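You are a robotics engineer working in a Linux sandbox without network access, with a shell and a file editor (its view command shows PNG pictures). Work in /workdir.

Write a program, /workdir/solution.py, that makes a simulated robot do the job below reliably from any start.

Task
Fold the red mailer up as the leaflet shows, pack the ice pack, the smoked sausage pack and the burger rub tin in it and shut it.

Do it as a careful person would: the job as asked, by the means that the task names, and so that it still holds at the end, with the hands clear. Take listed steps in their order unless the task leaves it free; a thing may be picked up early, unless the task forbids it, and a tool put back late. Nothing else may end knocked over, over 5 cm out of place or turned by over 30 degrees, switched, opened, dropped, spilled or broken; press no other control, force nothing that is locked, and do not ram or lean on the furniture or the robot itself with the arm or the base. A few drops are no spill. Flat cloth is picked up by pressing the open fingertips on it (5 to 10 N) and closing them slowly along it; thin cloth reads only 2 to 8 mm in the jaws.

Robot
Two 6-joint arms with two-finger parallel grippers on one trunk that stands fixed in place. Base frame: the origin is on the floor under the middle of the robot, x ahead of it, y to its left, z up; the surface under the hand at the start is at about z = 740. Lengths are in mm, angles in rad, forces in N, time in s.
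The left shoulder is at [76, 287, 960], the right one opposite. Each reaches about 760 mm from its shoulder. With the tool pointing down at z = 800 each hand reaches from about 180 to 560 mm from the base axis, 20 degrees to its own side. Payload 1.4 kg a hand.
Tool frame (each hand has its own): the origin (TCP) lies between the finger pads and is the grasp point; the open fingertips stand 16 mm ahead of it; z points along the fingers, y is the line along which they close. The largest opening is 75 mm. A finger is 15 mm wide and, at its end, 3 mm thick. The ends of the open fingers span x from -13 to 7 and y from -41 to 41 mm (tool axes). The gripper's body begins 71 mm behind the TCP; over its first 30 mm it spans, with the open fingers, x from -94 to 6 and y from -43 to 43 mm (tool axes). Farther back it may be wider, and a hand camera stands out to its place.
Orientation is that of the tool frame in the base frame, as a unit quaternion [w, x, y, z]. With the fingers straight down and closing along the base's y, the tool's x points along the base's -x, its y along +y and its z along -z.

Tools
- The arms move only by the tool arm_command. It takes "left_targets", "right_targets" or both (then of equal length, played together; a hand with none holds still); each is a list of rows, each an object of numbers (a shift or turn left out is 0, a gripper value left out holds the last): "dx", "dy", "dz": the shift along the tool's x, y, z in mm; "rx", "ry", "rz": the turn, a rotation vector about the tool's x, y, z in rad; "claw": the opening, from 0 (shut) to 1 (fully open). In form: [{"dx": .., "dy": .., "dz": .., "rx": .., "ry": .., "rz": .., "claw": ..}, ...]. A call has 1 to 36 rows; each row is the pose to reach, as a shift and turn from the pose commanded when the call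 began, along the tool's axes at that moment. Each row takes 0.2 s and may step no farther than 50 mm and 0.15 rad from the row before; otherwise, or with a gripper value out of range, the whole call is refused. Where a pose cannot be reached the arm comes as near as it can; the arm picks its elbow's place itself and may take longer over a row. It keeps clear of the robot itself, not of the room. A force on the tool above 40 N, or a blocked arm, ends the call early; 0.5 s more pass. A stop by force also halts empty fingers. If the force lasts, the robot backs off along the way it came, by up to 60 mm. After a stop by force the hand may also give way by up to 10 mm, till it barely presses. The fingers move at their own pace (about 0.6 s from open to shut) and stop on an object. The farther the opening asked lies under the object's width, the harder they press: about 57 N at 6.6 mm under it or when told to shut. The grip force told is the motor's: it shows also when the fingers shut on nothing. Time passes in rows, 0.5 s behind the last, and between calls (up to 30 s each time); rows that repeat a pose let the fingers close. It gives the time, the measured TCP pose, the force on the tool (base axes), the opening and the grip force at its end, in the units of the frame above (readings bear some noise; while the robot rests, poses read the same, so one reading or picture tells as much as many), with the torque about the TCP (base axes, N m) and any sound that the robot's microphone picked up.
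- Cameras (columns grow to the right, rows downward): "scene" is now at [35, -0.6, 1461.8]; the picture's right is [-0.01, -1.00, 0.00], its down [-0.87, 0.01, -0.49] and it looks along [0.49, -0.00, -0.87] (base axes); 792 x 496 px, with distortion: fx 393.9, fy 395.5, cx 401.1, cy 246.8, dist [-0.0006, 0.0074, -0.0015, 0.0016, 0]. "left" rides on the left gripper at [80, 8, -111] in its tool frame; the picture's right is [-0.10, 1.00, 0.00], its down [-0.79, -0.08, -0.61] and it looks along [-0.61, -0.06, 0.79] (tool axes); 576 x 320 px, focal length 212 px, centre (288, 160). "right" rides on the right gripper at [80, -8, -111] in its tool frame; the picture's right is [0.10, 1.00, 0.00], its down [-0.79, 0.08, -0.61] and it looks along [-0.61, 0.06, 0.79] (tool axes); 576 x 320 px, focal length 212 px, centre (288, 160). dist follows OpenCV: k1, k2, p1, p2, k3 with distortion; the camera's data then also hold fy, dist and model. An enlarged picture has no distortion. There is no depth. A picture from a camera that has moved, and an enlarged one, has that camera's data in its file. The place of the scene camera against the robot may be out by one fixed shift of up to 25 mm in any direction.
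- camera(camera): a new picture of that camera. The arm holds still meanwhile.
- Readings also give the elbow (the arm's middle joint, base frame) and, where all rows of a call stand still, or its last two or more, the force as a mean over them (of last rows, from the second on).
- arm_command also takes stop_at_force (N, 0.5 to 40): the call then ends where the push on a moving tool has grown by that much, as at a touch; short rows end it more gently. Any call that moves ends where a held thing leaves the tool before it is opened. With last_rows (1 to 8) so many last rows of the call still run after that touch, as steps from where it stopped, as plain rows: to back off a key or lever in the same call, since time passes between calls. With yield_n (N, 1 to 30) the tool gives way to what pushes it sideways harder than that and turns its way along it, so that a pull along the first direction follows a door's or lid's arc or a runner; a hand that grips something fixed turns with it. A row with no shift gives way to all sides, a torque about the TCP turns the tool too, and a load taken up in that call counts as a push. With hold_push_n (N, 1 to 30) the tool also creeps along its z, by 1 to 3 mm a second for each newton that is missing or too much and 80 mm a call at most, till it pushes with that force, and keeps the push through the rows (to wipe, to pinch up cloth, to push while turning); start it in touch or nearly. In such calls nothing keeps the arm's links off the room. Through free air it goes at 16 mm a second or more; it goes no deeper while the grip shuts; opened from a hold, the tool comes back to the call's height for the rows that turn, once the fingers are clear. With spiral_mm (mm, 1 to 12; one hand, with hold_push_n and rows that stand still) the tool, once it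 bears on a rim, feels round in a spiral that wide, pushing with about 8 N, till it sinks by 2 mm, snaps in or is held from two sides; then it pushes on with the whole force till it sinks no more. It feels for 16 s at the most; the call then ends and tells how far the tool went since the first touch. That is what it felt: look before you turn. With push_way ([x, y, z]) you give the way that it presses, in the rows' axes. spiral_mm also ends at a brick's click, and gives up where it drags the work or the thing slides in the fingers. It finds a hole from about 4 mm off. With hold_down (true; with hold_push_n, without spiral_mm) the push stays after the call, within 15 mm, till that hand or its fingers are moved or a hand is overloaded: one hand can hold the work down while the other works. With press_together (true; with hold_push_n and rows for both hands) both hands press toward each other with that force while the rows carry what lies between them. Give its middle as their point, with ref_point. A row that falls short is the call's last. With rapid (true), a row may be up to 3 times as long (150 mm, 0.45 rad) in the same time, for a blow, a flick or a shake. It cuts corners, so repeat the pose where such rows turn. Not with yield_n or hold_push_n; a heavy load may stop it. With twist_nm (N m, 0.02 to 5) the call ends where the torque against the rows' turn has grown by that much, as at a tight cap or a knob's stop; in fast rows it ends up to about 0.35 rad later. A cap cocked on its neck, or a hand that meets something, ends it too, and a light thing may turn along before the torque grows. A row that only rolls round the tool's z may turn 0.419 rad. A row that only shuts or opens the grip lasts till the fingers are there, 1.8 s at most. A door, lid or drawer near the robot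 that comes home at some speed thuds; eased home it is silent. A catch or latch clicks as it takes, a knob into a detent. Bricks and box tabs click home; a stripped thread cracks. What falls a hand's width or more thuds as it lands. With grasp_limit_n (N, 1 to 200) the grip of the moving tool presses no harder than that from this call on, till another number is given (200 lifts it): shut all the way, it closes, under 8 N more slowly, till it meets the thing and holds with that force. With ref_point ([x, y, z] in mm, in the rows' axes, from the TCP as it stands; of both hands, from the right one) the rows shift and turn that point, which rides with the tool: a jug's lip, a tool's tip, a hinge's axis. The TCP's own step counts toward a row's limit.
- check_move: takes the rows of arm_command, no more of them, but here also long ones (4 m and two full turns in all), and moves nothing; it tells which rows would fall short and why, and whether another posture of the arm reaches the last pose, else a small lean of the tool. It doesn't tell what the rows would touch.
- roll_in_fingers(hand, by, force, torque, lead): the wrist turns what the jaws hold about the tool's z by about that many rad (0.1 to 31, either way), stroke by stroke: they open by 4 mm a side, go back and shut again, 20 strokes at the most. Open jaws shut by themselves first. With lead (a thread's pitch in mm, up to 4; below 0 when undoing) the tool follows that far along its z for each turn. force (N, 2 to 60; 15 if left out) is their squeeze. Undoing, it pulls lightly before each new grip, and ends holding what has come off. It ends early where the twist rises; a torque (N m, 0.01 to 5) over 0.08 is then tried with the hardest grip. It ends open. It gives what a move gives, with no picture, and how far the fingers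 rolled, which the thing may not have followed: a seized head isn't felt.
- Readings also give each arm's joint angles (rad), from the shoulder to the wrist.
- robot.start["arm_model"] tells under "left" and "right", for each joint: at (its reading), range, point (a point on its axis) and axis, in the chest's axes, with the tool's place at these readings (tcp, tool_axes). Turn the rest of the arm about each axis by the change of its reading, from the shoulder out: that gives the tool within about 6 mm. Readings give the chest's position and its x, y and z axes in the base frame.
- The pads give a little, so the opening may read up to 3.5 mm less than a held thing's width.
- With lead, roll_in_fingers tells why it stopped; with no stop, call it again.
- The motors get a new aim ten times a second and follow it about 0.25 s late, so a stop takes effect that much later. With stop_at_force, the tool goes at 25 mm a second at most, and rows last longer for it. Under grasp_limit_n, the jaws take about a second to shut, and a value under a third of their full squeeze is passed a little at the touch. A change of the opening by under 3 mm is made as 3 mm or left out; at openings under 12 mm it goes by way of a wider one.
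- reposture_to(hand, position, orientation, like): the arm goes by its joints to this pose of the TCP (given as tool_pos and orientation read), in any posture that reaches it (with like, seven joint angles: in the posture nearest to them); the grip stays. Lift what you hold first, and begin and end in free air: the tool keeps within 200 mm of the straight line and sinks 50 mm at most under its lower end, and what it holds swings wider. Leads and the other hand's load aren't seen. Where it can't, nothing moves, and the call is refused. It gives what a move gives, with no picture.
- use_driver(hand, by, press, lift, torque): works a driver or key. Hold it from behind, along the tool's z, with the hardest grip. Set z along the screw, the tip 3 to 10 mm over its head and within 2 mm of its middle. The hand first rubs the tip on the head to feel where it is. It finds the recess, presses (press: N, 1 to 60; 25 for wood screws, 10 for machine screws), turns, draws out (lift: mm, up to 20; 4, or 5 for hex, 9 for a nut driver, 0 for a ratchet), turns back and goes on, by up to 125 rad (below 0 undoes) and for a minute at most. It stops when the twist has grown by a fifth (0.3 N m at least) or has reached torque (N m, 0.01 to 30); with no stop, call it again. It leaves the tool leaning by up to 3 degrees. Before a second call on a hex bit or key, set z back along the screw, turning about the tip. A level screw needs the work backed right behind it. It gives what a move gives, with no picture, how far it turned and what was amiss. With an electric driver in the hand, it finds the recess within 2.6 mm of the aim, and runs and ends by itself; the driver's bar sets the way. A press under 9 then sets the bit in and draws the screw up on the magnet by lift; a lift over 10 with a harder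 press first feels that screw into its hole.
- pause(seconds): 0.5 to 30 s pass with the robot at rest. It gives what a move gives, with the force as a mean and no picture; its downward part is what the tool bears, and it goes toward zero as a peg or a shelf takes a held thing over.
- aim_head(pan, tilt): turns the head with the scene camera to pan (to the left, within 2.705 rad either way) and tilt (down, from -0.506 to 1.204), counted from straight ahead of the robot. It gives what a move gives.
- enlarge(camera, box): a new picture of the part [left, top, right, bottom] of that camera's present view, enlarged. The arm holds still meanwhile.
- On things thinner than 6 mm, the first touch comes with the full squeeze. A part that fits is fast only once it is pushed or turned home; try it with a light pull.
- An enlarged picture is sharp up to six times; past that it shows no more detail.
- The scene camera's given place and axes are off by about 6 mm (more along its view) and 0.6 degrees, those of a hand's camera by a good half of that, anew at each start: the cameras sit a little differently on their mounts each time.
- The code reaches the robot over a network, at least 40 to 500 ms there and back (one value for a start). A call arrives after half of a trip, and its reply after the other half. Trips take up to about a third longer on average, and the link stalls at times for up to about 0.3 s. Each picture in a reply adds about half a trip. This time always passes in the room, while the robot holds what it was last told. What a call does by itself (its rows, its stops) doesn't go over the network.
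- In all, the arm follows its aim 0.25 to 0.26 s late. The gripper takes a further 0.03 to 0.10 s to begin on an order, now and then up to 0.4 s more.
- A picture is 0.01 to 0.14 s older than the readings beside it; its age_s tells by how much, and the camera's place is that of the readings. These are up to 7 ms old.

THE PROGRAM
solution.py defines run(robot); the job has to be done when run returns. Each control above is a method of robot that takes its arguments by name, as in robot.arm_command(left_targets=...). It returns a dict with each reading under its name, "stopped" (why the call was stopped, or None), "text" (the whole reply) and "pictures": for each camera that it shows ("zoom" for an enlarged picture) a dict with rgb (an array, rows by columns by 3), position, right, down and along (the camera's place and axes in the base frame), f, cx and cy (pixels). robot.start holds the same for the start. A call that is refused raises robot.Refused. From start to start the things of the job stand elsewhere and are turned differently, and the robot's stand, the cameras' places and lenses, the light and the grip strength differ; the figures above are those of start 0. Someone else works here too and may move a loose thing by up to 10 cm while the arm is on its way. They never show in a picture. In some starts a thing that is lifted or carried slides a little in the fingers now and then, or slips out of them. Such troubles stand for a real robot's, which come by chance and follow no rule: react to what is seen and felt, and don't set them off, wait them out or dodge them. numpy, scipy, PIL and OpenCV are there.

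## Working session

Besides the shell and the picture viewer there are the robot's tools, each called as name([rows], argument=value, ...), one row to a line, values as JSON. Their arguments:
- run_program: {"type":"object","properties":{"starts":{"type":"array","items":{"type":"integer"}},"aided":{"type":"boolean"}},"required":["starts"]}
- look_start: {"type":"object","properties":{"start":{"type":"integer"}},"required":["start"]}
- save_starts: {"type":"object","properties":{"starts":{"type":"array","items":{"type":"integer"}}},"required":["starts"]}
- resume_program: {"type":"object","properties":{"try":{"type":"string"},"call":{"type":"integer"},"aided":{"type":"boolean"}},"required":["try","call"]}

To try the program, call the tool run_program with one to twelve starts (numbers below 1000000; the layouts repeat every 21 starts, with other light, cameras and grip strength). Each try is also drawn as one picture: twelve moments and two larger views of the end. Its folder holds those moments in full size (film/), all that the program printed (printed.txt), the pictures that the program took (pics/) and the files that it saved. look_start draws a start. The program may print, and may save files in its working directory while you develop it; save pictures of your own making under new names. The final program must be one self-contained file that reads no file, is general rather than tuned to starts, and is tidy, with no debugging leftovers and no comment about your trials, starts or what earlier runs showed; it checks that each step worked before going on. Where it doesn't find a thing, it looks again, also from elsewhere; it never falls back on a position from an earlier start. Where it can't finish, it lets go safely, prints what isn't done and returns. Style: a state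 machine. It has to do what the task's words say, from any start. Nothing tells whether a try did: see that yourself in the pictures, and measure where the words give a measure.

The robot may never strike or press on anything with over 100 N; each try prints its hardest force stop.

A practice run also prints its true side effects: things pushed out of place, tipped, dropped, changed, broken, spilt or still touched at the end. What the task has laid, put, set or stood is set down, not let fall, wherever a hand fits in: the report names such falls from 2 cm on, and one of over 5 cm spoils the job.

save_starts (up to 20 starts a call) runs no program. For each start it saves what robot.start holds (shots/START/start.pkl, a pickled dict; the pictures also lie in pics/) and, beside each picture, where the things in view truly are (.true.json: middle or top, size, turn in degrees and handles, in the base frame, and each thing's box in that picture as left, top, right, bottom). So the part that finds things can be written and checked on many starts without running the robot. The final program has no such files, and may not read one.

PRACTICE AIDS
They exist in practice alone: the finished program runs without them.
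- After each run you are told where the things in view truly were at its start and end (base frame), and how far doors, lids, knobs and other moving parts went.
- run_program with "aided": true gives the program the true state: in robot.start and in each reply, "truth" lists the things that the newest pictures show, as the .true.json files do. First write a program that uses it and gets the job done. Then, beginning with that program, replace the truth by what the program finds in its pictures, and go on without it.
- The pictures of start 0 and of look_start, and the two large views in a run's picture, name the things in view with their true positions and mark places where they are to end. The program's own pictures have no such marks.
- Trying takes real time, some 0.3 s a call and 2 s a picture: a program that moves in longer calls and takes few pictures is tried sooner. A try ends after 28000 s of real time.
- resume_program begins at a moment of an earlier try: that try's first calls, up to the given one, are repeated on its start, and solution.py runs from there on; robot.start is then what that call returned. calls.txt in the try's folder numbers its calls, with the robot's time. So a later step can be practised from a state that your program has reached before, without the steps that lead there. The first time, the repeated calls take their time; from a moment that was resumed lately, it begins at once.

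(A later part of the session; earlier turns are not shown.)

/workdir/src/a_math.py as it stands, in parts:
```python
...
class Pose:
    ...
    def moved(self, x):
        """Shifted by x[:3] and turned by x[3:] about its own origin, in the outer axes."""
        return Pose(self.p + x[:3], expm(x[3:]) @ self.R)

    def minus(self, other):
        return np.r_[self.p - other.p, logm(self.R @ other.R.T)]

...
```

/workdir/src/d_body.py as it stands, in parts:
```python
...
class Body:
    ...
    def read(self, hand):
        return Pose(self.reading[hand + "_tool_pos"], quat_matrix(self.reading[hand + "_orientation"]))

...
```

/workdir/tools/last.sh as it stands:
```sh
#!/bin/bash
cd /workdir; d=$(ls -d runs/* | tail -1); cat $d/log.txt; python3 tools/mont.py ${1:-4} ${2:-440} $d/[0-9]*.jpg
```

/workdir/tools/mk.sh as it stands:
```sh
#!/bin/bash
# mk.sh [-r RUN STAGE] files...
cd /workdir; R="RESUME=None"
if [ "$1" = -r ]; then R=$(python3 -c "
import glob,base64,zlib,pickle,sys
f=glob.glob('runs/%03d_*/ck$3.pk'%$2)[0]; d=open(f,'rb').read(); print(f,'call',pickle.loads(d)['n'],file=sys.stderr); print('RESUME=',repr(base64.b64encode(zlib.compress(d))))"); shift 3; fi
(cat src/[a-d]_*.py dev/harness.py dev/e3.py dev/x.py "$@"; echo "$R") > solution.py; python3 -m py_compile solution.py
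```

```bash
cd /workdir; cat src/a_math.py src/b_arm.py src/d_body.py
```

```text
from copy import copy

import cv2
import numpy as np
from scipy.ndimage import gaussian_filter, map_coordinates
from scipy.spatial.transform import Rotation

TABLE = 740.0                 # height of the work top
HANDS = ("left", "right")
SIDE = {"left": 1, "right": -1}
DOWN = np.diag([-1.0, 1.0, -1.0])


# ---------------------------------------------------------------- rotations

def vec(*a):
    return np.array(a, float)


def unit(v):
    v = np.asarray(v, float)
    return v / np.linalg.norm(v)


def expm(w):
    return cv2.Rodrigues(np.asarray(w, float))[0]


def logm(R):
    return Rotation.from_matrix(R).as_rotvec()


def rx(deg):
    return expm([np.radians(deg), 0, 0])


def ry(deg):
    return expm([0, np.radians(deg), 0])


def rz(deg):
    return expm([0, 0, np.radians(deg)])


def sind(deg):
    return np.sin(np.radians(deg))


def cosd(deg):
    return np.cos(np.radians(deg))


def wrap(deg, period=360.0):
    return (deg + period / 2) % period - period / 2


def quat_matrix(q):
    return Rotation.from_quat([q[1], q[2], q[3], q[0]]).as_matrix()


class Pose:
    """A rigid frame: place p and axes R."""

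    def __init__(self, p, R):
        self.p, self.R = np.asarray(p, float), np.asarray(R, float)

    def __mul__(self, other):
        return Pose(self.p + self.R @ other.p, self.R @ other.R)

    def __call__(self, points):
        return np.asarray(points, float) @ self.R.T + self.p

    def inv(self):
        return Pose(-self.R.T @ self.p, self.R.T)

    def shifted(self, *d):
        return Pose(self.p + np.ravel(d), self.R)

    def moved(self, x):
        """Shifted by x[:3] and turned by x[3:] about its own origin, in the outer axes."""
        return Pose(self.p + x[:3], expm(x[3:]) @ self.R)

    def minus(self, other):
        return np.r_[self.p - other.p, logm(self.R @ other.R.T)]

    def yaw(self):
        return np.degrees(np.arctan2(self.R[1, 0], self.R[0, 0]))


# ---------------------------------------------------------------- arm model

JOINTS = [0, 1, 3, 4, 5, 6]
MID_POSTURE = vec(0.5, 0.9, 1.3, 0.7, 1.57, 0.0)


class OutOfReach(Exception):
    pass


class Arm:
    """Kinematics of one arm, and a model of how far it lies from its readings."""

    # spread of the error terms: joint offsets, joint gains, sag, camera mount, base shift
    SPREAD = np.r_[np.radians([2, 4, 4, 4, 3, 3]), np.radians([2, 1.5, 1.5, 1, 1, 1]),
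                   np.radians([0.3, 0.4, 0.6, 0.6]), [3, 3, 3], np.radians([0.4] * 3), [18, 18, 3]]
    PLAY = np.radians([0.15, 0.12, 0.15, 0.25, 0.3, 0.3])
    STIFFNESS = vec(80, 80, 80, 10, 10, 10) * 1000      # N mm for each rad

    def __init__(self, name, start):
        model, chest = start["arm_model"][name], np.array(start["chest position"])
        self.name = name
        self.q0 = np.array(model["at"])[JOINTS]
        self.limits = np.array(model["range"])[JOINTS]
        self.points = np.array(model["point"])[JOINTS] + chest
        self.axes = np.array([unit(a) for a in np.array(model["axis"])[JOINTS]])
        self.tool0 = Pose(np.array(model["tcp"]) + chest,
                          Rotation.from_matrix(np.array(model["tool_axes"]).T).as_matrix())
        self.base = self.points[0]
        self.terms = np.zeros(len(self.SPREAD))
        self.sightings = []
        self.tip_sightings = []

    def chain(self, q):
        R, t, axes, points = np.eye(3), np.zeros(3), [], []
        for axis, point, turn in zip(self.axes, self.points, q - self.q0):
            axes.append(R @ axis)
            points.append(R @ point + t)
            r = expm(axis * turn)
            t, R = t + R @ (point - r @ point), R @ r
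        return Pose(t, R) * self.tool0, np.array(axes), np.array(points)

    def fk(self, q):
        return self.chain(q)[0]

    def jacobian(self, q, at=None):
        tool, axes, points = self.chain(q)
        at = tool.p if at is None else at
        return tool, np.vstack([np.cross(axes, at - points).T, axes.T])

    def ik(self, goal, q=MID_POSTURE, limited=True):
        """Joint angles for a pose, and how far (mm) they miss it."""
        q, weight = np.array(q, float), vec(1, 1, 1, 200, 200, 200)
        for _ in range(60):
            tool, J = self.jacobian(q)
            miss = np.r_[goal.p - tool.p, cv2.Rodrigues(goal.R @ tool.R.T)[0].ravel()] * weight
            if np.linalg.norm(miss) < 0.05:
                break
            J = J * weight[:, None]
            step = np.linalg.solve(J.T @ J + 25 * np.eye(6), J.T @ miss)
            q += step * min(1.0, 0.4 / np.abs(step).max())
            if limited:
                q = np.clip(q, self.limits[:, 0], self.limits[:, 1])
        return q, np.linalg.norm(miss)

    def features(self, q):
        """The joints' errors are features(q) @ terms[:16]."""
        tool, axes, points = self.chain(q)
        masses = [(1.0, (points[1] + points[2]) / 2, 2), (1.0, (points[2] + points[3]) / 2, 3),
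                  (0.4, points[4], 4), (0.4, points[5], 5), (0.6, tool([-35, 0, -85]), 6)]
        load = [sum(0.0098 * m * (axes[j][1] * (c - points[j])[0] - axes[j][0] * (c - points[j])[1])
                    for m, c, last in masses if j < last) for j in range(6)]
        return np.hstack([np.eye(6), np.diag(q - MID_POSTURE), np.diag(load)[:, 1:5]])

    def true_pose(self, q, read):
        """Where the tool really is, given the joint angles and the pose that it reads."""
        real = self.fk(q + self.features(q) @ self.terms[:16])
        return (real * self.fk(q).inv() * read).shifted(self.terms[22:25])

    def aim(self, goal, q, wrench):
        """The pose to command, with its joint angles, so that the tool gets to goal and pushes with wrench."""
        real, miss = self.ik(goal.shifted(-self.terms[22:25]), q, limited=False)
        if miss > 3:
            raise OutOfReach("the %s arm is too short" % self.name)
        q = real.copy()
        for _ in range(2):
            q = real - self.features(q) @ self.terms[:16]
        q += wrench @ self.jacobian(real)[1] / self.STIFFNESS
        return self.fk(q), q

    def true_mount(self, mount):
        return mount.moved(self.terms[16:22])

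    def calibrate(self):
        """Fit the error terms to the camera poses and the fingertips that were seen."""
        for round_ in range(5):
            A, b = np.diag(self.SPREAD ** -2.0), -self.terms / self.SPREAD ** 2
            for q, read, mount, seen, spread in self.sightings:
                tool, F = self.true_pose(q, read), self.features(q)
                camera = tool * self.true_mount(mount)
                J = self.jacobian(q + F @ self.terms[:16], camera.p - self.terms[22:25])[1]
                H = np.hstack([J @ F, np.kron(np.eye(2), tool.R), np.eye(6)[:, :3]])
                W = np.linalg.inv(spread + (J * self.PLAY ** 2) @ J.T)
                miss = seen.minus(camera)
                if round_ > 1:
                    W = W / (1 + miss @ W @ miss / 15)
                A, b = A + H.T @ W @ H, b + H.T @ W @ miss
            for lens, mount, tips, pixels in self.tip_sightings:
                def project(x):
                    return lens.at(mount.moved(x)).project(tips).ravel()
                H = np.zeros((pixels.size, len(b)))
                H[:, 16:22] = slopes(project, self.terms[16:22], [0.1] * 3 + [1e-3] * 3)
                A, b = A + H.T @ H / 0.5, b + H.T @ (pixels.ravel() - project(self.terms[16:22])) / 0.5
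            self.terms = self.terms + np.linalg.solve(A, b)


def slopes(f, x, steps):
    base = f(x)
    return np.stack([(f(x + h * e) - base) / h for h, e in zip(steps, np.eye(len(x)))], 1)


# ---------------------------------------------------------------- moving and looking

class Goal:
    """A pose of the tool, its opening in mm, and the force with which its point `at` pushes there."""

    def __init__(self, pose, width=None, force=(0, 0, 0), at=(0, 0, 0)):
        self.pose, self.width = pose, width
        self.wrench = np.r_[force, np.cross(pose.R @ at, force)].astype(float)


class Body:
    """The robot, moved by the tools' true poses."""

    def __init__(self, robot):
        self.robot = robot
        self.reading = robot.start
        self.arm = {h: Arm(h, robot.start) for h in HANDS}
        self.command = {h: self.read(h) for h in HANDS}
        self.posture = {h: self.joints(h) for h in HANDS}
        self.goal = {h: Goal(self.pose(h), self.width(h)) for h in HANDS}
        self.head_turn, self.head_shift = np.eye(3), np.zeros(3)

    def read(self, hand):
        return Pose(self.reading[hand + "_tool_pos"], quat_matrix(self.reading[hand + "_orientation"]))

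    def joints(self, hand):
        return np.array(self.reading[hand + "_joint angles"])[JOINTS]

    def pose(self, hand):
        return self.arm[hand].true_pose(self.joints(hand), self.read(hand))

    def width(self, hand):
        return self.reading[hand + "_grip_width"]

    def recalibrate(self, hand):
        arm = self.arm[hand]
        arm.calibrate()
        self.goal[hand].pose = arm.true_pose(self.posture[hand], self.command[hand])

    def move(self, step=30.0, rest=0, **paths):
        """Lead the hands through their goals (or poses), together, by at most step mm a row."""
        options = {k: paths.pop(k) for k in list(paths) if k not in HANDS}
        paths = {h: p if isinstance(p, list) else [p] for h, p in paths.items()}
        rows, now, q = {h: [] for h in paths}, dict(self.goal), dict(self.posture)
        for leg in range(max(map(len, paths.values()))):
            ends = {h: p[min(leg, len(p) - 1)] for h, p in paths.items()}
            ends = {h: copy(e) if isinstance(e, Goal) else Goal(e) for h, e in ends.items()}
            ways = {h: ends[h].pose.minus(now[h].pose) for h in paths}
            count = max(max(np.linalg.norm(w[:3]) / step, np.linalg.norm(w[3:]) / min(0.12, step / 100),
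                            np.linalg.norm(ends[h].wrench[:3] - now[h].wrench[:3]) / 5) for h, w in ways.items())
            count = max(1, int(np.ceil(count)))
            for h, end in ends.items():
                if end.width is None:
                    end.width = now[h].width
                for t in np.arange(1, count + 1) / count:
                    between = Goal(now[h].pose.moved(ways[h] * t), now[h].width + (end.width - now[h].width) * t)
                    between.wrench = now[h].wrench + (end.wrench - now[h].wrench) * t
                    aim, q[h] = self.arm[h].aim(between.pose, q[h], between.wrench)
                    rows[h].append((aim, q[h], between))
                now[h] = end
        rows = {h: r + r[-1:] * rest for h, r in rows.items()}
        total = len(next(iter(rows.values())))
        return all(self.send({h: r[first:first + 36] for h, r in rows.items()}, options) for first in range(0, total, 36))

    def send(self, rows, options):
        targets = {}
        for h, poses in rows.items():
            targets[h + "_targets"] = []
            for pose, _, goal in poses:
                local = self.command[h].inv() * pose
                row = dict(zip(("dx", "dy", "dz", "rx", "ry", "rz"), map(float, np.r_[local.p, logm(local.R)])))
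                targets[h + "_targets"].append(dict(row, claw=float(np.clip(goal.width / 75, 0, 1))))
        verdict = self.robot.check_move(**targets)["text"]
        if "short" in verdict:
            raise OutOfReach(verdict)
        self.reading = self.robot.arm_command(**targets, **options)
        short = self.reading["stopped"] or "out of reach" in self.reading["text"]
        for h, poses in rows.items():
            self.command[h], self.posture[h], self.goal[h] = poses[-1]
            if short:
                self.command[h], self.posture[h] = self.read(h), self.joints(h)
                self.goal[h] = Goal(self.pose(h), self.goal[h].width)
        return not short

    def settle(self, **goals):
        """Take out what the joints' friction leaves between the free hands and their goals."""
        for _ in range(3):
            misses = {h: g.minus(self.pose(h)) for h, g in goals.items()}
            misses = {h: m for h, m in misses.items() if np.linalg.norm(m[:3]) > 1.5}
            if not misses:
                return
            self.move(**{h: self.goal[h].pose.shifted(np.clip(0.7 * m[:3], -6, 6)) for h, m in misses.items()})

    def scene(self, around=None):
        """A picture of the scene camera, enlarged on the given points if any."""
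        if around is None:
            picture = self.robot.camera(camera="scene")["pictures"]["scene"]
        else:
            pixels = self.whole.project(np.asarray(around, float))
            size = np.array(self.whole.rgb.shape[1::-1])
            low, high = np.clip(pixels.min(0) - 8, 0, size - 40), np.clip(pixels.max(0) + 8, 40, size)
            picture = self.robot.enlarge(camera="scene", box=[int(v) for v in np.r_[low, high]])["pictures"]["zoom"]
        view = View.of(picture)
        view.pose = Pose(view.pose.p + self.head_shift, view.pose.R @ self.head_turn)
        if around is None:
            self.whole = view
        return view

    def hand_view(self, hand):
        """A picture of a hand's camera, at the camera's true pose."""
        view = View.of(self.robot.camera(camera=hand)["pictures"][hand])
        mount = self.read(hand).inv() * view.pose
        view = view.at(self.pose(hand) * self.arm[hand].true_mount(mount))
        view.mount = mount
        return view
```

```bash
cd /workdir; cat src/c_view.py dev/harness.py dev/e3.py dev/q5.py dev/dry.py tools/mont.py
```

```text
# ---------------------------------------------------------------- pictures

class View:
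    """An undistorted picture with the pose of its camera."""

    def __init__(self, rgb, f, centre, pose):
        self.rgb, self.f, self.centre, self.pose = rgb, np.asarray(f, float), np.asarray(centre, float), pose

    @classmethod
    def of(cls, picture):
        rgb, f = picture["rgb"], (picture["f"], picture.get("fy", picture["f"]))
        centre = (picture["cx"], picture["cy"])
        if picture.get("dist") is not None:
            K = np.array([[f[0], 0, centre[0] - 0.5], [0, f[1], centre[1] - 0.5], [0, 0, 1]])
            rgb = cv2.undistort(rgb, K, np.asarray(picture["dist"], float))
        axes = np.array([picture["right"], picture["down"], picture["along"]]).T
        return cls(rgb, f, centre, Pose(picture["position"], Rotation.from_matrix(axes).as_matrix()))

    def at(self, pose):
        return View(self.rgb, self.f, self.centre, pose)

    def depth(self, points):
        return (points - self.pose.p) @ self.pose.R[:, 2]

    def project(self, points):
        local = (points - self.pose.p) @ self.pose.R
        return local[..., :2] / np.maximum(local[..., 2:], 1.0) * self.f + self.centre - 0.5

    def on_plane(self, pixels, z):
        flat = (np.asarray(pixels, float) + 0.5 - self.centre) / self.f
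        rays = np.concatenate([flat, np.ones_like(flat[..., :1])], -1) @ self.pose.R.T
        return self.pose.p + rays * (z - self.pose.p[2]) / rays[..., 2:]

    def top_view(self, xs, ys, z):
        """The picture as it lies on a level plane: rows along x, columns along y."""
        X, Y = np.meshgrid(xs, ys, indexing="ij")
        points = np.stack([X, Y, np.full(X.shape, z)], -1)
        pixels = self.project(points).astype("f4")
        pixels[self.depth(points) < 10] = -10
        return cv2.remap(self.rgb, pixels[..., 0], pixels[..., 1], cv2.INTER_LINEAR)


def redness(rgb):
    rgb = rgb.astype("f4")
    return (rgb[..., 0] - rgb[..., 1]) / (rgb[..., 0] + rgb[..., 1] + 20)


def sample(image, pixels):
    return map_coordinates(image, [pixels[..., 1], pixels[..., 0]], order=1, cval=np.nan)


# ---------------------------------------------------------------- the flat blank
# Mailer frame: origin in the middle of the floor, on the table; x to the lid, y to the left.

CARD = 2.8
HALF_OUTLINE = [
    (325.7, 0), (325.7, 70), (324, 78.4), (319.3, 85.6), (312.1, 90.4), (303.7, 92.1), (264.5, 92.1),
    (264.5, 97.5), (256.6, 97.5), (236.8, 155.8), (192, 155.8), (174, 145.5), (159.5, 134.3), (146, 120),
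    (139.5, 107.5), (137.8, 97.5), (134.9, 97.5), (134.9, 105), (132.7, 105), (130, 142), (116.7, 167.2),
    (74.5, 167.2), (70, 163), (70, 107), (67.9, 107), (67.9, 176.9), (63.5, 176.9), (60.4, 248.8),
    (-60.4, 248.8), (-63.5, 176.9), (-67.9, 176.9), (-67.9, 107), (-70, 107), (-70, 163), (-74.5, 167.2),
    (-116.7, 167.2), (-130, 142), (-132.7, 105), (-134.1, 105), (-134.1, 11), (-127, 8), (-123.5, 0)]
OUTLINE = np.array(HALF_OUTLINE + [(x, -y) for x, y in HALF_OUTLINE[-2:0:-1]], float)


def outline_samples():
    """Points along the blank's free edges, and the way out of the card at each."""
    points, normals = [], []
    for a, b in zip(OUTLINE, np.roll(OUTLINE, -1, 0)):
        length = np.linalg.norm(b - a)
        if length < 7:
            continue
        along = (b - a) / length
        for t in np.linspace(2.5, length - 2.5, int(length / 5)):
            x, y = a + along * t
            in_slit = (64 < abs(x) < 72 and 100 < abs(y) < 168) or (130 < x < 141 and abs(y) < 115)
            on_tab = abs(y) > 248 and 20 < abs(x) < 51
            if not (in_slit or on_tab):
                points.append((x, y, CARD))
                normals.append((along[1], -along[0], 0))
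    return np.array(points), np.array(normals)


EDGE_POINTS, EDGE_NORMALS = outline_samples()


def fit_blank(view, blank, reaches=(24, 16, 10, 5, 3, 3)):
    """Move the camera until the flat blank's outline lies on the picture's.

    Gives the camera's pose, its covariance and the number of edge points that agree."""
    points, normals = blank(EDGE_POINTS), EDGE_NORMALS @ blank.R.T
    smooth = gaussian_filter(view.rgb.astype("f4"), (0.6, 0.6, 0))
    red, light = smooth[..., 0] - smooth[..., 1], smooth.max(2)
    level = max(np.percentile(red, 97), 20.0)
    pose, rows = view.pose, np.arange(len(points))
    for reach in reaches:
        now = view.at(pose)
        pixels = now.project(points)
        along = now.project(points + 0.5 * np.cross([0, 0, 1], normals)) - pixels
        across = along[:, ::-1] * [1, -1] / (np.linalg.norm(along, axis=1)[:, None] + 1e-9)
        across *= np.sign(((now.project(points + 0.5 * normals) - pixels) * across).sum(1))[:, None]
        steps = np.arange(-reach - 3, reach + 3.01, 0.5)
        line = pixels[:, None] + across[:, None] * steps[None, :, None]
        r, bright = sample(red, line), sample(light, line)
        drop = np.nan_to_num(r[:, :-2] - r[:, 2:])
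        k = 5 + drop[:, 5:-6].argmax(1)
        good = ((now.depth(points) > 20) & (drop[rows, k] > 0.1 * level) & (r[rows, k - 4] > 0.4 * level)
                & (r[rows, k + 7] < 0.2 * level) & (bright[rows, k + 7] > 0.42 * bright[rows, k - 4]))
        if good.sum() < 20:
            return view.pose, None, 0
        a, b, c = drop[rows, k - 1], drop[rows, k], drop[rows, k + 1]
        peak = np.clip(0.25 * (a - c) / np.minimum(a - 2 * b + c, -1e-6), -0.5, 0.5)
        found = (pixels + across * (steps[k + 1] + peak)[:, None])[good]
        for _ in range(3):
            def misses(x):
                return ((view.at(pose.moved(x)).project(points[good]) - found) * across[good]).sum(1)
            miss, J = misses(np.zeros(6)), slopes(misses, np.zeros(6), [0.1] * 3 + [1e-3] * 3)
            weight = 1 / (1 + (miss / max(0.5, reach / 4)) ** 2)
            A = J.T @ (J * weight[:, None]) + np.diag([1e-2] * 3 + [1e2] * 3)
            pose = pose.moved(-np.linalg.solve(A, J.T @ (weight * miss)))
    return pose, np.linalg.inv(A), int((np.abs(miss) < 0.7).sum())


def search_blank(view):
    """The flat blank's rough pose, found anywhere on the table, and how well it matches (0 to 1)."""
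    cell = 5.0
    xs, ys = np.arange(-150, 1000, cell), np.arange(-750, 750, cell)
    top = view.top_view(xs, ys, TABLE + CARD)
    red = redness(top)
    known = top.max(2) > 0.3 * np.median(top.max(2)[red > 0.25]) if (red > 0.25).any() else red > 1
    score = np.where(red > 0.25, 1.0, np.where(known & (red < 0), -1.0, 0.0)).astype("f4")
    best = (-np.inf, None)
    for yaw in range(-180, 180, 3):
        corners = (OUTLINE @ rz(yaw)[:2, :2].T / cell + 72)[:, ::-1]
        mask = cv2.fillPoly(np.zeros((145, 145), "u1"), [np.round(corners * 8).astype("i4")], 1, shift=3)
        rim = cv2.dilate(mask, np.ones((7, 7), "u1")) - mask
        match = cv2.matchTemplate(score, mask.astype("f4") - rim, cv2.TM_CCORR) / (mask.sum() + rim.sum())
        i, j = np.unravel_index(match.argmax(), match.shape)
        if match[i, j] > best[0]:
            best = (match[i, j], Pose([xs[i + 72], ys[j + 72], TABLE], rz(yaw)))
    return best[1], best[0]


FINGERTIPS = np.array([[6, -39.7, 16], [6, 39.7, 16]])


def find_fingertips(views, mount):
    """Pixels of the two open fingertips, from pictures of one hand's camera with the blank behind them."""
    light = np.mean([v.rgb.max(2) for v in views], 0)
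    pixels = []
    for u, v in np.round(views[0].at(mount).project(FINGERTIPS)).astype(int):
        patch = light[v - 16:v + 22, u - 18:u + 19]
        dark, back = np.percentile(patch, 4), np.median(patch[:6])
        finger = np.clip((back - patch) / max(back - dark, 1.0), 0, 1)
        finger[finger < 0.35] = 0
        width = finger.sum(1)
        narrow = np.flatnonzero(width < 1.5)
        if back - dark < 25 or not len(narrow) or narrow[-1] > len(width) - 8:
            return None
        row = narrow[-1] + 1
        top = row - (width[row] - 1.5) / (width[row] - width[row - 1])
        column = (finger[row:row + 3] * np.arange(37)).sum() / finger[row:row + 3].sum()
        pixels.append((u - 18 + column, v - 16 + top))
    return np.array(pixels)

import json, pickle, time, traceback
np.set_printoptions(precision=1, suppress=True, linewidth=220)
LOG = open('log.txt', 'w')
def say(*a):
    print(*a, file=LOG, flush=True)
class Spy:
    """wraps the robot: remembers the newest truth"""
    def __init__(s, robot):
        s._r = robot; s.start = robot.start; s.Refused = robot.Refused; s.T = {}; s.n = 0; s.clock = 0; s.note(robot.start)
    def note(s, r):
        s.new = {t['name'].replace('red mailer ', ''): t for t in r.get('truth') or []}; s.T.update(s.new); s.clock = r.get('clock', s.clock)
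    def __getattr__(s, name):
        f = getattr(s._r, name)
        def g(**k):
            s.n += 1; r = f(**k); s.note(r)
            if r.get('stopped'): say('  STOP', s.n, r['stopped'])
            extra = [l for l in r['text'].split('\n') if 'sound' in l or 'heard' in l or 'of reach' in l]
            if extra: say('  TEXT', s.n, extra)
            return r
        return g
    def angles(s):
        ab = lambda n: ''.join(w[0] for w in n.split()[:-1]).upper() + n.split()[-1]
        m = s.new.get('red mailer')
        return ' '.join('%s=%d' % (ab(n), t['now']) for n, t in sorted(s.new.items()) if 'now' in t and abs(t['now']) >= 1) + (' box %s %d tilt %s' % (m['centre'], m['yaw'] + 90, m.get('tilt')) if m else '')
def save(name, view):
    cv2.imwrite(name + '.jpg', view.rgb[..., ::-1], [cv2.IMWRITE_JPEG_QUALITY, 92])
def park(h): return Pose([230,SIDE[h]*470,1000],rz(-SIDE[h]*20)@DOWN)
def tool(p,R,at=(0,0,16)): return Pose(np.asarray(p,float)-R@np.asarray(at,float),R)
def survey(b,n=8,seed=0):
    b.move(45,left=park('left'),right=park('right'))
    b.robot.aim_head(pan=0.,tilt=1.08)
    v=b.scene(); box,sc=search_blank(v)
    v=b.scene(box(EDGE_POINTS)); cam,cov,cnt=fit_blank(v,box); say('blank',box.p,box.yaw(),sc,cnt,cam.p-v.pose.p)
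    turn=logm(cam.R@v.pose.R.T)[2]; fix=Pose(v.pose.p*[1,1,0],rz(-np.degrees(turn)))*Pose(-cam.p*[1,1,0],np.eye(3))
    box,cam=fix*box,fix*cam
    b.head_shift=cam.p-v.pose.p; b.head_turn=v.pose.R.T@cam.R; b.whole.pose=cam
    rng=np.random.default_rng(seed)
    for h in HANDS:
        s=SIDE[h]; arm=b.arm[h]; views=[]
        for k in range(n):
            while 1:
                p=box([rng.uniform(-90,120),s*rng.uniform(-40,190),rng.uniform(60,130)])
                R=ry(rng.uniform(-35,20))@rx(rng.uniform(-35,35))@rz(-s*rng.uniform(-30,130))@DOWN
                q,e=arm.ik(Pose(p,R))
                if e<1 and (q>arm.limits[:,0]+.2).all() and (q<arm.limits[:,1]-.2).all() and q[2]>.5 and arm.chain(q)[2][:,1].max()<420+(s<0)*500: break
            b.move(45,rest=1,**{h:Pose(p,R)}); v=b.hand_view(h); cam,cov,cnt=fit_blank(v,box)
            say(h,cnt,cam.minus(v.pose)*[1,1,1,57,57,57])
            views.append(v)
            if cnt>50:
                arm.sightings.append((b.joints(h),b.read(h),v.mount,cam,cov)); b.recalibrate(h)
        tips=find_fingertips(views,v.mount); say('tips',tips-v.at(v.mount).project(FINGERTIPS),'model',v.at(arm.true_mount(v.mount)).project(FINGERTIPS)-v.at(v.mount).project(FINGERTIPS))
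        arm.tip_sightings.append((View(None,v.f,v.centre,None),v.mount,FINGERTIPS,tips)); b.recalibrate(h)
        say(h,np.degrees(arm.terms[:16]),arm.terms[16:19],np.degrees(arm.terms[19:22]),arm.terms[22:])
        b.move(45,**{h:[Pose(b.goal[h].pose.p*[1,1,0]+[0,0,930],b.goal[h].pose.R),park(h)]})
    return box
# left [-0.3, 0.1, -0.2, -2.0, 2.5, -3.9, -0.5, 0.5, -0.1, -0.1, -0.2, -0.1, -0.0, 0.0, 0.4, 0.0] [-3.8 -1.6  2.8] [-13.2 -27.4  -0.4]
# right [0.3, -0.4, -0.2, 0.2, -0.3, 1.1, -0.5, -0.3, -0.2, -0.1, -0.3, 0.0, 0.1, 0.1, 0.3, 0.0] [-0.5 -2.  -4.9] [ -0.1 -18.7   0.3]
TERMS= {'left': [-0.004944710325600663, 0.0013354244937907123, -0.0035924055048428467, -0.034152160706707416, 0.043776773903639814, -0.06891342452223286, -0.008410361228032412, 0.008565185769505013, -0.0018032147244104195, -0.002016507831631225, -0.0031853036660047956, -0.0008910631927814824, -0.0004642606729233183, 0.000813457089283208, 0.007115414088340078, 0.0008567255662497194, -3.824737737984915, -1.621651492702388, 2.7562370046629456, -0.004239879512495696, 0.0007721957130777348, 0.001407690026186913, -13.159603545132077, -27.352508808833434, -0.4193694775926925], 'right': [0.004642578703025929, -0.006544058288380369, -0.0034330029609161467, 0.003787015612229629, -0.005815177350659481, 0.019868826257664885, -0.008452409883480248, -0.005606656657671978, -0.0032768726798993665, -0.0010632070600134214, -0.005617740050651782, 0.0001282951896016349, 0.0008952575241339476, 0.0011298086311252466, 0.0059209064707325156, 0.0004419173350105645, -0.546148016676362, -2.042253763590171, -4.943865494464792, -0.00025550338044547354, -0.00691394437034583, 0.0006802474276025343, -0.11112333953484915, -18.702994945993346, 0.27908832748629553]}

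def quick(b):
    b.move(45,left=park('left'),right=park('right'))
    b.robot.aim_head(pan=0.,tilt=1.08)
    v=b.scene(); box,sc=search_blank(v)
    v=b.scene(box(EDGE_POINTS)); cam,cov,cnt=fit_blank(v,box)
    turn=logm(cam.R@v.pose.R.T)[2]; fix=Pose(v.pose.p*[1,1,0],rz(-np.degrees(turn)))*Pose(-cam.p*[1,1,0],np.eye(3))
    box,cam=fix*box,fix*cam
    b.head_shift=cam.p-v.pose.p; b.head_turn=v.pose.R.T@cam.R; b.whole.pose=cam
    for h in HANDS:
        b.arm[h].terms=np.array(TERMS[h]); b.goal[h].pose=b.arm[h].true_pose(b.posture[h],b.command[h])
    return box

# offline dry run: python3 dev/dry.py "x y yaw" stagefiles... [-s first last]
import sys,pickle,glob,os
os.chdir('/tmp'); W='/workdir/'
for f in sorted(glob.glob(W+'src/[a-d]_*.py'))+[W+'dev/harness.py',W+'dev/e3.py',W+'dev/x.py',W+'dev/coll.py']: exec(open(f).read())
RAD=np.array([45,45,45,40,30,14,12,15,8,7,8,5,5.])
START=pickle.load(open(W+'shots/5/start.pkl','rb'))
def say(*a): pass
class Dummy:
    n=0;clock=0;T={};start=START
    def __getattr__(s,k): return lambda **a: None
class DryBody(Body):
    def __init__(s):
        Body.__init__(s,Dummy()); s.worst={}; s.rows=0; s.calls=0
    def pose(s,h): return s.goal[h].pose if hasattr(s,'goal') else Body.pose(s,h)
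    def width(s,h): return s.goal[h].width if hasattr(s,'goal') else 75
    def note(s,k,v,info):
        if v<s.worst.get(k,(1e9,))[0]: s.worst[k]=(v,info)
    def send(s,rows,o):
        n=len(next(iter(rows.values()))); s.rows+=n; s.calls+=1
        for i in range(n):
            for h,r in rows.items():
                l=r[i][0].minus(s.command[h]); s.note('step',min(50-np.linalg.norm(l[:3]),(0.15-np.linalg.norm(l[3:]))*333),h[0])
                s.command[h],s.posture[h],s.goal[h]=r[i]
            C={h:caps(s.arm[h],s.posture[h],s.goal[h].width/75) for h in HANDS}
            d=segdist(C['left'],C['right'])-RAD[:,None]-RAD; k=d.argmin(); s.note('arms',d.min(),NAMES[k//13]+'/'+NAMES[k%13])
            for h in rows:
                a,q=s.arm[h],s.posture[h]; lim=a.limits.copy(); lim[2,0]=np.radians(25)
                m=np.degrees(np.minimum(q-lim[:,0],lim[:,1]-q)); s.note('joint',m.min(),h[0]+str(m.argmin()+1))
                P=C[h][2:,0,None]+(C[h][2:,1]-C[h][2:,0])[:,None]*np.linspace(0,1,5)[:,None]
                d=np.hypot(np.maximum(P[...,0]-165,0),np.maximum(np.abs(P[...,2]-833)-36,0)).min(1)-RAD[2:]; s.note('body',d.min(),h[0]+NAMES[2+d.argmin()])
                G=caps(a,a.ik(s.goal[h].pose,q,False)[0],s.goal[h].width/75); d=G[:9,:,2].min(1)-RAD[:9]-740; s.note('table',d.min(),h[0]+NAMES[d.argmin()])
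                y=s.goal[h].width/2+24; d=s.goal[h].pose(np.array([[a_,b_*y,c_] for a_,c_ in((6,-60),(-95,-55),(-55,-35)) for b_ in(1,-1)]))[:,2].min()-740; s.note('table',d,h[0]+'knuckle')
        return True
class DryX(X):
    def __init__(s,box):
        s.r=Dummy(); s.b=DryBody(); s.box=box; s.b.move(45,left=park('left'),right=park('right')); s.b.worst={}; s.dry=True
    def look(s,tag='look'): s.rep(tag)
    def rep(s,tag,*a,**k):
        lim={'arms':30,'body':10,'joint':6,'table':15,'step':0}
        t=' '.join('%s=%d(%s)%s'%(k,v,i,'!!' if v<lim[k] else '') for k,(v,i) in s.b.worst.items() if v<lim[k]+(20 if k!='step' else 0))
        if t: print('  ',tag,t)
        s.b.worst={}
args=sys.argv[1:]; sl=slice(None)
if '-s' in args: i=args.index('-s'); sl=slice(int(args[i+1]),int(args[i+2])); args=args[:i]
for f in args[1:]: exec(open(W+f).read())
for pose in args[0].split(','):
    bx,by,ba=map(float,pose.split()); x=DryX(Pose([bx,by,740],rz(ba))); print('box',pose)
    for st in STAGES[sl]:
        try: st(x); x.rep('end '+st.__name__)
        except OutOfReach as e: print('  FAIL',st.__name__,e,[l.strip()[-30:] for l in traceback.format_exc().split('\n') if '<string>' in l][1:3]); break
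    print('   rows',x.b.rows,'calls',x.b.calls)
import sys,cv2,numpy as np,glob
# mont.py cols width files...
c,w=int(sys.argv[1]),int(sys.argv[2]); F=sys.argv[3:]; I=[]
for f in F:
    im=cv2.imread(f); s=w/im.shape[1]; im=cv2.resize(im,None,fx=s,fy=s,interpolation=cv2.INTER_AREA if s<1 else cv2.INTER_CUBIC); cv2.putText(im,f.split('/')[-1][:-4],(4,14),0,.5,(0,255,255)); I.append(im)
h=max(i.shape[0] for i in I); W=np.zeros((h*((len(I)+c-1)//c),w*c,3),'u1')
for j,im in enumerate(I): W[(j//c)*h:(j//c)*h+im.shape[0],(j%c)*w:(j%c)*w+im.shape[1]]=im[:,:w]
cv2.imwrite('/tmp/a.png',W)
```

View /workdir/start0/pics/000_scene.png

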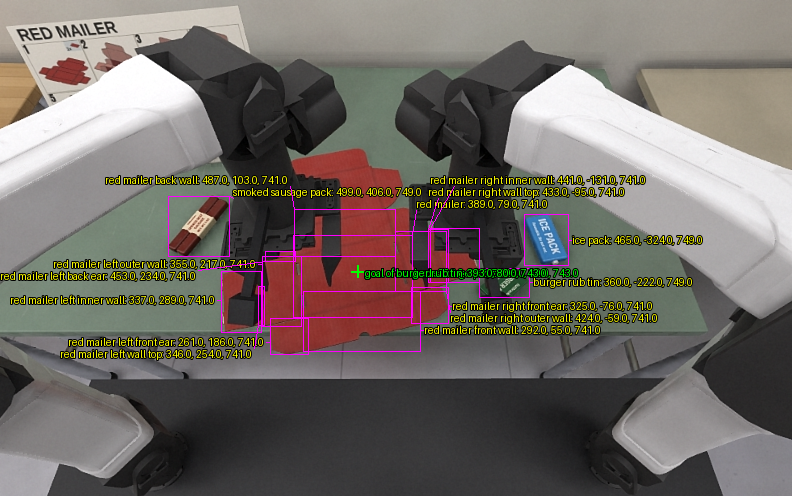

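```bash
cd /workdir; ls runs/036_start5 runs/037_start5 | grep -v jpg | grep -v pkl | tr '\n' ' '; tail -22 runs/037_start5/log.txt; tail -12 runs/036_start5/log.txt
```

```text
runs/036_start5: calls.txt ck2.pk ck3.pk film film.png log.txt pics printed.txt qlog.pk solution.py  runs/037_start5: calls.txt ck4.pk ck5.pk ck6.pk film film.png log.txt pics printed.txt qlog.pk solution.py     back tip [ 22.2 -81.2  87. ] goal [ 30.2 -80.   95.2] lag -10.5 f 2.1 soft 4.9 F [ 2.7 -0.4 -1.2]
141 a110 tip [ 22.2 -81.2  87. ] goal [ 30.2 -80.   95.2] F [ 2.7 -0.4 -1.2] w 0/43 | Fwall=66 LWtop=1 box [396.0, 46.0, 741.0] 4 tilt 0
144 look | Fwall=66 RLwing=1 box [396.0, 46.0, 741.0] 4 tilt 0
== checkpoint 4 call 144 t 169.7
    ear tip [ 87.5 -93.4  46.8] goal [  96.4 -107.    42.1] lag -13.6 f 4.0 soft 3.6 F [ 2.7  0.5 -1.8]
    ear tip [ 87.8 -77.1  29.8] goal [ 96.4 -82.5  35.7] lag -7.8 f 2.1 soft 3.0 F [ 2.3  1.4 -1.5]
153 ear tip [ 87.8 -77.1  29.8] goal [ 96.4 -82.5  35.7] F [ 2.3  1.4 -1.5] w 0/44 | Fwall=66 RLwing=1 box [397.0, 47.0, 741.0] 4 tilt 0
    ear tip [ -41.5 -103.6   50.5] goal [ -39.8 -112.    44.2] lag -8.4 f 4.0 soft 3.6 F [-1.9 -1.   2.7]
    ear tip [-49.3 -83.7  46. ] goal [-43.1 -86.6  42.8] lag -4.9 f 2.8 soft 3.6 F [ 0.9 -0.4  1.1]
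162 ear tip [-49.3 -83.7  46. ] goal [-43.1 -86.6  42.8] F [ 0.9 -0.4  1.1] w 0/43 | Fwall=60 LWtop=1 RFear=122 box [397.0, 47.0, 741.0] 4 tilt 0
165 ears tip [ -50.3 -196.1   91.5] goal [ -49.2 -196.3   95.1] F [-0.2  0.5 -2. ] w 0/43 | Fwall=60 LWtop=1 RFear=64 box [397.0, 47.0, 741.0] 4 tilt 0
174 look | LWtop=1 RFear=64 box [397.0, 47.0, 742.0] 4 tilt 0
== checkpoint 5 call 174 t 205.9
    ear tip [89.5 94.3 46.3] goal [ 96.5 107.   42. ] lag -12.7 f 4.0 soft 2.9 F [ 2.9 -0.1 -2.4]
    ear tip [89.5 78.4 32.4] goal [96.5 82.5 35.6] lag -5.2 f 2.1 soft 2.3 F [ 3.3  0.7 -3.4]
187 ear tip [89.5 78.4 32.4] goal [96.5 82.5 35.6] F [ 3.3  0.7 -3.4] w 0/42 | Fwall=60 LWtop=1 RFear=64 box [398.0, 47.0, 741.0] 4 tilt 0
    ear tip [-47.7 106.4  49.8] goal [-45.  112.   46.9] lag -5.6 f 4.0 soft 3.2 F [ 0.1  1.4 -0.6]
    ear tip [-55.7  84.1  47.3] goal [-48.1  86.6  45.1] lag -5.2 f 3.4 soft 2.8 F [ 3.1  1.9 -1. ]
196 ear tip [-55.7  84.1  47.3] goal [-48.1  86.6  45.1] F [ 3.1  1.9 -1. ] w 0/42 | Fwall=57 LFear=128 LWtop=1 RFear=64 box [398.0, 46.0, 741.0] 4 tilt 0
199 ears tip [-56.5 195.   94.9] goal [-53.9 196.3  96.8] F [ 1.8 -0.7 -1.3] w 0/41 | Fwall=57 LFear=67 LWtop=1 RFear=64 box [398.0, 46.0, 741.0] 4 tilt 0
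202 look | Fwall=57 LFear=67 RFear=64 box [398.0, 46.0, 741.0] 4 tilt 0
== checkpoint 6 call 202 t 245.6
97 grab tip [-75.4  38.9  46.6] goal [-76.5  43.8  44.6] F [-0.3 -1.1  2.1] w 3/29 | Bwall=1 Fwall=70 box [384.0, 19.0, 744.0] 3 tilt 1
102 turn tip [-41.7  44.6  40.5] goal [-46.   50.   39.8] F [-1.2 -1.7  5.5] w 3/29 | Fwall=115 box [384.0, 23.0, 741.0] 2 tilt 0
104 back tip [-78.4  45.2  44. ] goal [-80.   50.   42.8] F [ 1.9 -1.1  0.8] w 3/29 | 
== checkpoint 3 call 104 t 127.2
105 look | Fwall=71 box [381.0, 25.0, 742.0] 3 tilt 0
108 look | Fwall=71 box [388.0, 25.0, 742.0] -1 tilt 0
111 look | Fwall=71 box [388.0, 26.0, 742.0] -1 tilt 0
114 pitch tip [-83.5  45.6 133.9] goal [-81.8  44.7 138.8] F [ 1.4 -0.6 -0.6] w 3/28 | Fwall=54 box [385.0, 28.0, 816.0] -1 tilt 14
119 pre tip [ 120.8 -192.    34.6] goal [ 120. -190.   35.] F [-0.  -0.3  1.4] w 0/43 | Fwall=54 box [385.0, 27.0, 817.0] -1 tilt 14
122 under tip [158.7 -83.   34.6] goal [156.2 -80.   39.9] F [ 2.1  0.3 -2.5] w 0/43 | Fwall=54 lid=1 box [387.0, 42.0, 814.0] 1 tilt 14
129 open | Fwall=67 RBear=1 RLwing=1 box [388.0, 27.0, 742.0] -1 tilt 0
['File "solution.py", line 699, in s_back', 'File "solution.py", line 681, in holdA'] <run_path>.OutOfReach: left hand would fall short: row 8, 9 (row 8: the arm would meet the robot's body; short by 5.0 mm and 0.017 rad; no clear posture reaches the last pose from here; it does with the tool turned by [-0.192, 0.192, 0.017] rad about the base axes)
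```

```bash
cd /workdir; python3 dev/dry.py "398 46 4" dev/s4.py -s 5 8; tools/mk.sh -r 37 6 dev/q5.py dev/s4.py
```

```text
box 398 46 4
   ear joint=8(l4) table=30(lknuckle)
   look joint=8(l4)
   top joint=12(l4) table=23(lknuckle)
   see table=5(lknuckle)!!
   see step=-10(l)!!
   look joint=8(l4)
   rows 331 calls 45runs/037_start5/ck6.pk call 202
```

```bash
cd /workdir; python3 - <<'E'
s=open('src/d_body.py').read()
old="""        rows = {h: r + r[-1:] * rest for h, r in rows.items()}
"""
new="""        rows = {h: r + r[-1:] * rest for h, r in self.refined(rows).items()}
"""
assert old in s
s=s.replace(old,new)
old="""    def send(self, rows, options):
"""
new="""    def refined(self, rows):
        \"\"\"The rows, with more of them wherever a step would be too long for the robot.\"\"\"
        last, fine = dict(self.command), {h: [] for h in rows}
        for together in zip(*rows.values()):
            ways = {h: row[0].minus(last[h]) for h, row in zip(rows, together)}
            count = int(max(max(np.linalg.norm(w[:3]) / 48, np.linalg.norm(w[3:]) / 0.145) for w in ways.values())) + 1
            for h, (aim, q, goal) in zip(rows, together):
                fine[h] += [(last[h].moved(ways[h] * k / count), q, goal) for k in range(1, count + 1)]
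                last[h] = aim
        return fine

    def send(self, rows, options):
"""
s=s.replace(old,new)
open('src/d_body.py','w').write(s)
E
python3 dev/dry.py "398 46 4" dev/s4.py -s 5 8; tools/mk.sh -r 37 6 dev/q5.py dev/s4.py
```

```text
box 398 46 4
   ear joint=8(l4) table=30(lknuckle)
   look joint=8(l4)
   top joint=12(l4) table=23(lknuckle)
   see table=5(lknuckle)!!
   look joint=8(l4)
   rows 332 calls 45runs/037_start5/ck6.pk call 202
```

resume_program(try="runs/037_start5", call=202, aided=true)

```text
start 5: the program ran to its end; ended at 345 s after 88 calls; force stops 0; side effects: order box is still touched; picture: runs/038_start5/film.png
truly, at the start (base frame, mm): red mailer middle [392.0, 21.0, 741.0], turned -81.0 degrees; ice pack middle [523.0, -243.0, 749.0], turned 84.0 degrees; red mailer inside top [396.0, 22.0, 743.0], turned -81.0 degrees; smoked sausage pack middle [309.0, 390.0, 749.0], turned 0.0 degrees; burger rub tin middle [394.0, -354.0, 749.0], turned -58.0 degrees; red mailer right front ear middle [317.0, -128.0, 741.0], turned to -0.0 degrees (shut 90.0, open 0.0); red mailer right wall top middle [422.0, -156.0, 741.0], turned to 0.0 degrees (shut 90.0, open 0.0); red mailer right inner wall middle [428.0, -192.0, 741.0], turned to 0.0 degrees (shut 90.0, open 0.0); red mailer right outer wall middle [416.0, -119.0, 741.0], turned to 0.0 degrees (shut 90.0, open 0.0); red mailer left front ear middle [272.0, 138.0, 741.0], turned to -0.0 degrees (shut 90.0, open 0.0); red mailer left outer wall middle [369.0, 162.0, 741.0], turned to 0.0 degrees (shut 90.0, open 0.0); red mailer left wall top middle [363.0, 199.0, 741.0], turned to 0.0 degrees (shut 90.0, open 0.0); red mailer right back ear middle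 [513.0, -96.0, 741.0], turned to 0.0 degrees (shut 90.0, open 0.0); red mailer front wall middle [293.0, 5.0, 741.0], turned to 0.0 degrees (shut 90.0, open 0.0); red mailer left inner wall middle [357.0, 235.0, 741.0], turned to 0.0 degrees (shut 90.0, open 0.0); red mailer left back ear middle [468.0, 171.0, 741.0], turned to 0.0 degrees (shut 90.0, open 0.0)
truly, at the end (base frame, mm): red mailer middle [399.0, 44.0, 741.0], turned -86.0 degrees; ice pack middle [525.0, -240.0, 749.0], turned 84.0 degrees; red mailer inside top [403.0, 45.0, 743.0], turned -86.0 degrees; smoked sausage pack middle [309.0, 390.0, 749.0], turned 0.0 degrees; burger rub tin middle [394.0, -354.0, 749.0], turned -58.0 degrees; red mailer right front ear middle [348.0, -77.0, 783.0], turned to 64.0 degrees (shut 90.0, open 0.0); red mailer right outer wall middle [408.0, -98.0, 742.0], turned to 0.5 degrees (shut 90.0, open 0.0); red mailer front wall middle [316.0, 39.0, 771.0], turned to 60.9 degrees (shut 90.0, open 0.0); red mailer back wall middle [499.0, 51.0, 742.0], turned to 0.0 degrees (shut 90.0, open 0.0); red mailer right wall top middle [411.0, -135.0, 742.0], turned to 0.1 degrees (shut 90.0, open 0.0); red mailer right back ear middle [507.0, -84.0, 742.0], turned to 0.1 degrees (shut 90.0, open 0.0); red mailer right inner wall middle [413.0, -172.0, 743.0], turned to 0.0 degrees (shut 90.0, open 0.0); red mailer left front ear middle [335.0, 150.0, 785.0], turned to 80.6 degrees (shut 90.0, open 0.0); red mailer left outer wall middle [391.0, 169.0, 771.0], turned to 60.8 degrees (shut 90.0, open 0.0); red mailer left wall top middle [390.0, 187.0, 804.0], turned to 1.5 degrees (shut 90.0, open 0.0); red mailer left inner wall middle [390.0, 183.0, 840.0], turned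 to 38.3 degrees (shut 90.0, open 0.0)
truly, parts that move: red mailer right front ear turns from 90 (shut) to 0 (open) degrees: -0 at the start, -3.3 to 122 on the way, 64 at the end; red mailer right wall top turns from 90 (shut) to 0 (open) degrees: 0 at the start, 0 to 0.1 on the way, 0.1 at the end; red mailer right inner wall turns from 90 (shut) to 0 (open) degrees: 0 at the start, 0 to 0.1 on the way, 0 at the end; red mailer right outer wall turns from 90 (shut) to 0 (open) degrees: 0 at the start, 0 to 1.5 on the way, 0.5 at the end; red mailer left front ear turns from 90 (shut) to 0 (open) degrees: -0 at the start, -1.9 to 138.6 on the way, 80.6 at the end; red mailer left outer wall turns from 90 (shut) to 0 (open) degrees: 0 at the start, 0 to 106.7 on the way, 60.8 at the end; red mailer left wall top turns from 90 (shut) to 0 (open) degrees: 0 at the start, -3.2 to 14.1 on the way, 1.5 at the end; red mailer right back ear turns from 90 (shut) to 0 (open) degrees: 0 at the start, -1.6 to 1.3 on the way, 0.1 at the end
```

```bash
cd /workdir; tools/last.sh 4 440
```

```text
  shut 65.4 [-11.3 182.3   1.8]
217 top tip [-12.3 179.2   0. ] goal [-11.3 182.3   1.8] F [-1.1  4.1 16.1] w 63/7 | Fwall=57 LFear=67 LIwall=44 LWtop=1 RFear=64 box [398.0, 46.0, 741.0] 4 tilt 0
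222 see Fwall=56 LFear=67 LIwall=21 RFear=64 box [398.0, 46.0, 741.0] 4 tilt 0
229 in tip [-10.8 245.3  25.1] goal [-12.  244.5  24.6] F [0.9 0.3 0.3] w 39/0 | Fwall=56 LFear=67 LIwall=21 RFear=64 box [398.0, 46.0, 741.0] 4 tilt 0
232 jam tip [-11.2 243.1  27.1] goal [-12.  244.5  24.6] F [1.7 2.4 2.6] w 20/8 | Fwall=56 LFear=67 LIwall=24 RFear=64 box [398.0, 46.0, 741.0] 4 tilt 0
235 grab tip [ -6.2 203.1  40.8] goal [ -6.3 202.1  41.5] F [-0.5  2.6  3.6] w 2/29 | Fwall=56 LFear=67 LIwall=50 LWtop=10 RFear=64 box [398.0, 46.0, 741.0] 4 tilt 0
238 bent tip [ -8.2 158.5  42.7] goal [-12.  156.4  44.3] F [0.2 2.9 1.6] w 2/29 | Fwall=56 LFear=67 LIwall=109 LOwall=2 LWtop=10 RFear=64 box [398.0, 46.0, 741.0] 4 tilt 0
    swing tip [ -8.  130.9  96.8] goal [-12.  133.9  93.2] lag -4.7 f 4.2 soft 3.0 F [-1.3  4.  -0.9]
    swing tip [ -8.6 101.8 116.4] goal [-12.  110.6 114.9] lag -8.9 f 4.8 soft 5.9 F [-1.1  3.2  1.1]
    swing tip [ -8.6  90.1 119.1] goal [-12.   98.7 118.3] lag -8.6 f 4.2 soft 6.3 F [ 6.1 -2.7  1.6]
245 swung tip [ -8.6  90.1 119.1] goal [-12.   98.7 118.3] F [ 6.1 -2.7  1.6] w 2/29 | Fwall=56 LFear=95 LIwall=14 LOwall=93 LWtop=-3 RFear=64 box [398.0, 46.0, 741.0] 4 tilt 0
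254 see Fwall=56 LFear=67 LIwall=35 LOwall=55 LWtop=1 RFear=64 box [398.0, 46.0, 741.0] 4 tilt 0
255 look | Fwall=56 LFear=67 LIwall=35 LOwall=55 LWtop=1 RFear=64 box [398.0, 46.0, 741.0] 4 tilt 0
== checkpoint 7 call 255 t 308.6
258 pre tip [-10.8 161.3 113.2] goal [-12.  161.3 112.2] F [ 0.7 -0.9  2.3] w 75/0 | Fwall=56 LFear=67 LIwall=35 LOwall=55 LWtop=1 RFear=64 box [398.0, 46.0, 741.0] 4 tilt 0
261 roll tip [-14.1  79.3  96.4] goal [-12.   90.9  96.6] F [-3.9  3.  -0.2] w 75/0 | Fwall=56 LFear=89 LIwall=61 LOwall=85 LWtop=4 RFear=64 box [398.0, 46.0, 741.0] 4 tilt 0
264 roll tip [-14.1  62.2  86.4] goal [-12.   70.6  79.5] F [-2.   2.7  5.1] w 75/0 | Fwall=58 LFear=103 LIwall=65 LOwall=96 LWtop=4 RFear=64 box [398.0, 46.0, 741.0] 4 tilt 0
267 roll tip [-13.6  58.5  80.8] goal [-12.   66.5  58.4] F [-3.8  0.6 15.1] w 75/0 | Fwall=59 LFear=112 LIwall=70 LOwall=101 LWtop=1 RFear=64 box [398.0, 46.0, 741.0] 4 tilt 0
270 roll tip [-11.8  55.5  75. ] goal [-12.   68.9  46.5] F [-6.   1.6 18.8] w 75/1 | Fwall=61 LFear=119 LIwall=71 LOwall=103 LWtop=4 RFear=64 box [398.0, 46.0, 741.0] 4 tilt 0
273 squeeze tip [-14.   71.7  67.4] goal [-12.   88.5  28. ] F [-5.6 10.6 25.5] w 46/0 | Fwall=64 LFear=129 LIwall=68 LOwall=106 LWtop=10 RFear=64 box [398.0, 46.0, 741.0] 4 tilt 0
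276 squeeze tip [-13.6  68.7  67.1] goal [-12.  96.  22.] F [-6.3 11.  29.5] w 37/30 | Fwall=63 LFear=128 LIwall=80 LOwall=104 LWtop=2 RFear=64 box [399.0, 44.0, 741.0] 4 tilt 0
279 squeeze tip [-14.3  71.3  63.8] goal [-12. 102.  18.] F [-7.7  9.4 30.1] w 33/29 | Fwall=63 LFear=130 LIwall=82 LOwall=105 LWtop=1 RFear=64 box [399.0, 44.0, 741.0] 4 tilt 0
282 squeeze tip [-14.2  72.9  63.3] goal [-12.  105.5  18. ] F [-7.9  9.4 29.3] w 30/31 | Fwall=63 LFear=132 LIwall=83 LOwall=105 RFear=64 box [399.0, 44.0, 741.0] 4 tilt 0
287 see Fwall=60 LFear=88 LIwall=47 LOwall=87 LWtop=3 RFear=64 box [399.0, 44.0, 741.0] 4 tilt 0
290 look | Fwall=60 LFear=80 LIwall=38 LOwall=60 LWtop=1 RFear=64 box [399.0, 44.0, 741.0] 4 tilt 0
== checkpoint 8 call 290 t 344.3
```

```bash
cd /workdir; ls runs | tail -3; python3 tools/mont.py 4 440 runs/038_start5/[0-9]*.jpg
```

```text
036_start5
037_start5
038_start5
```

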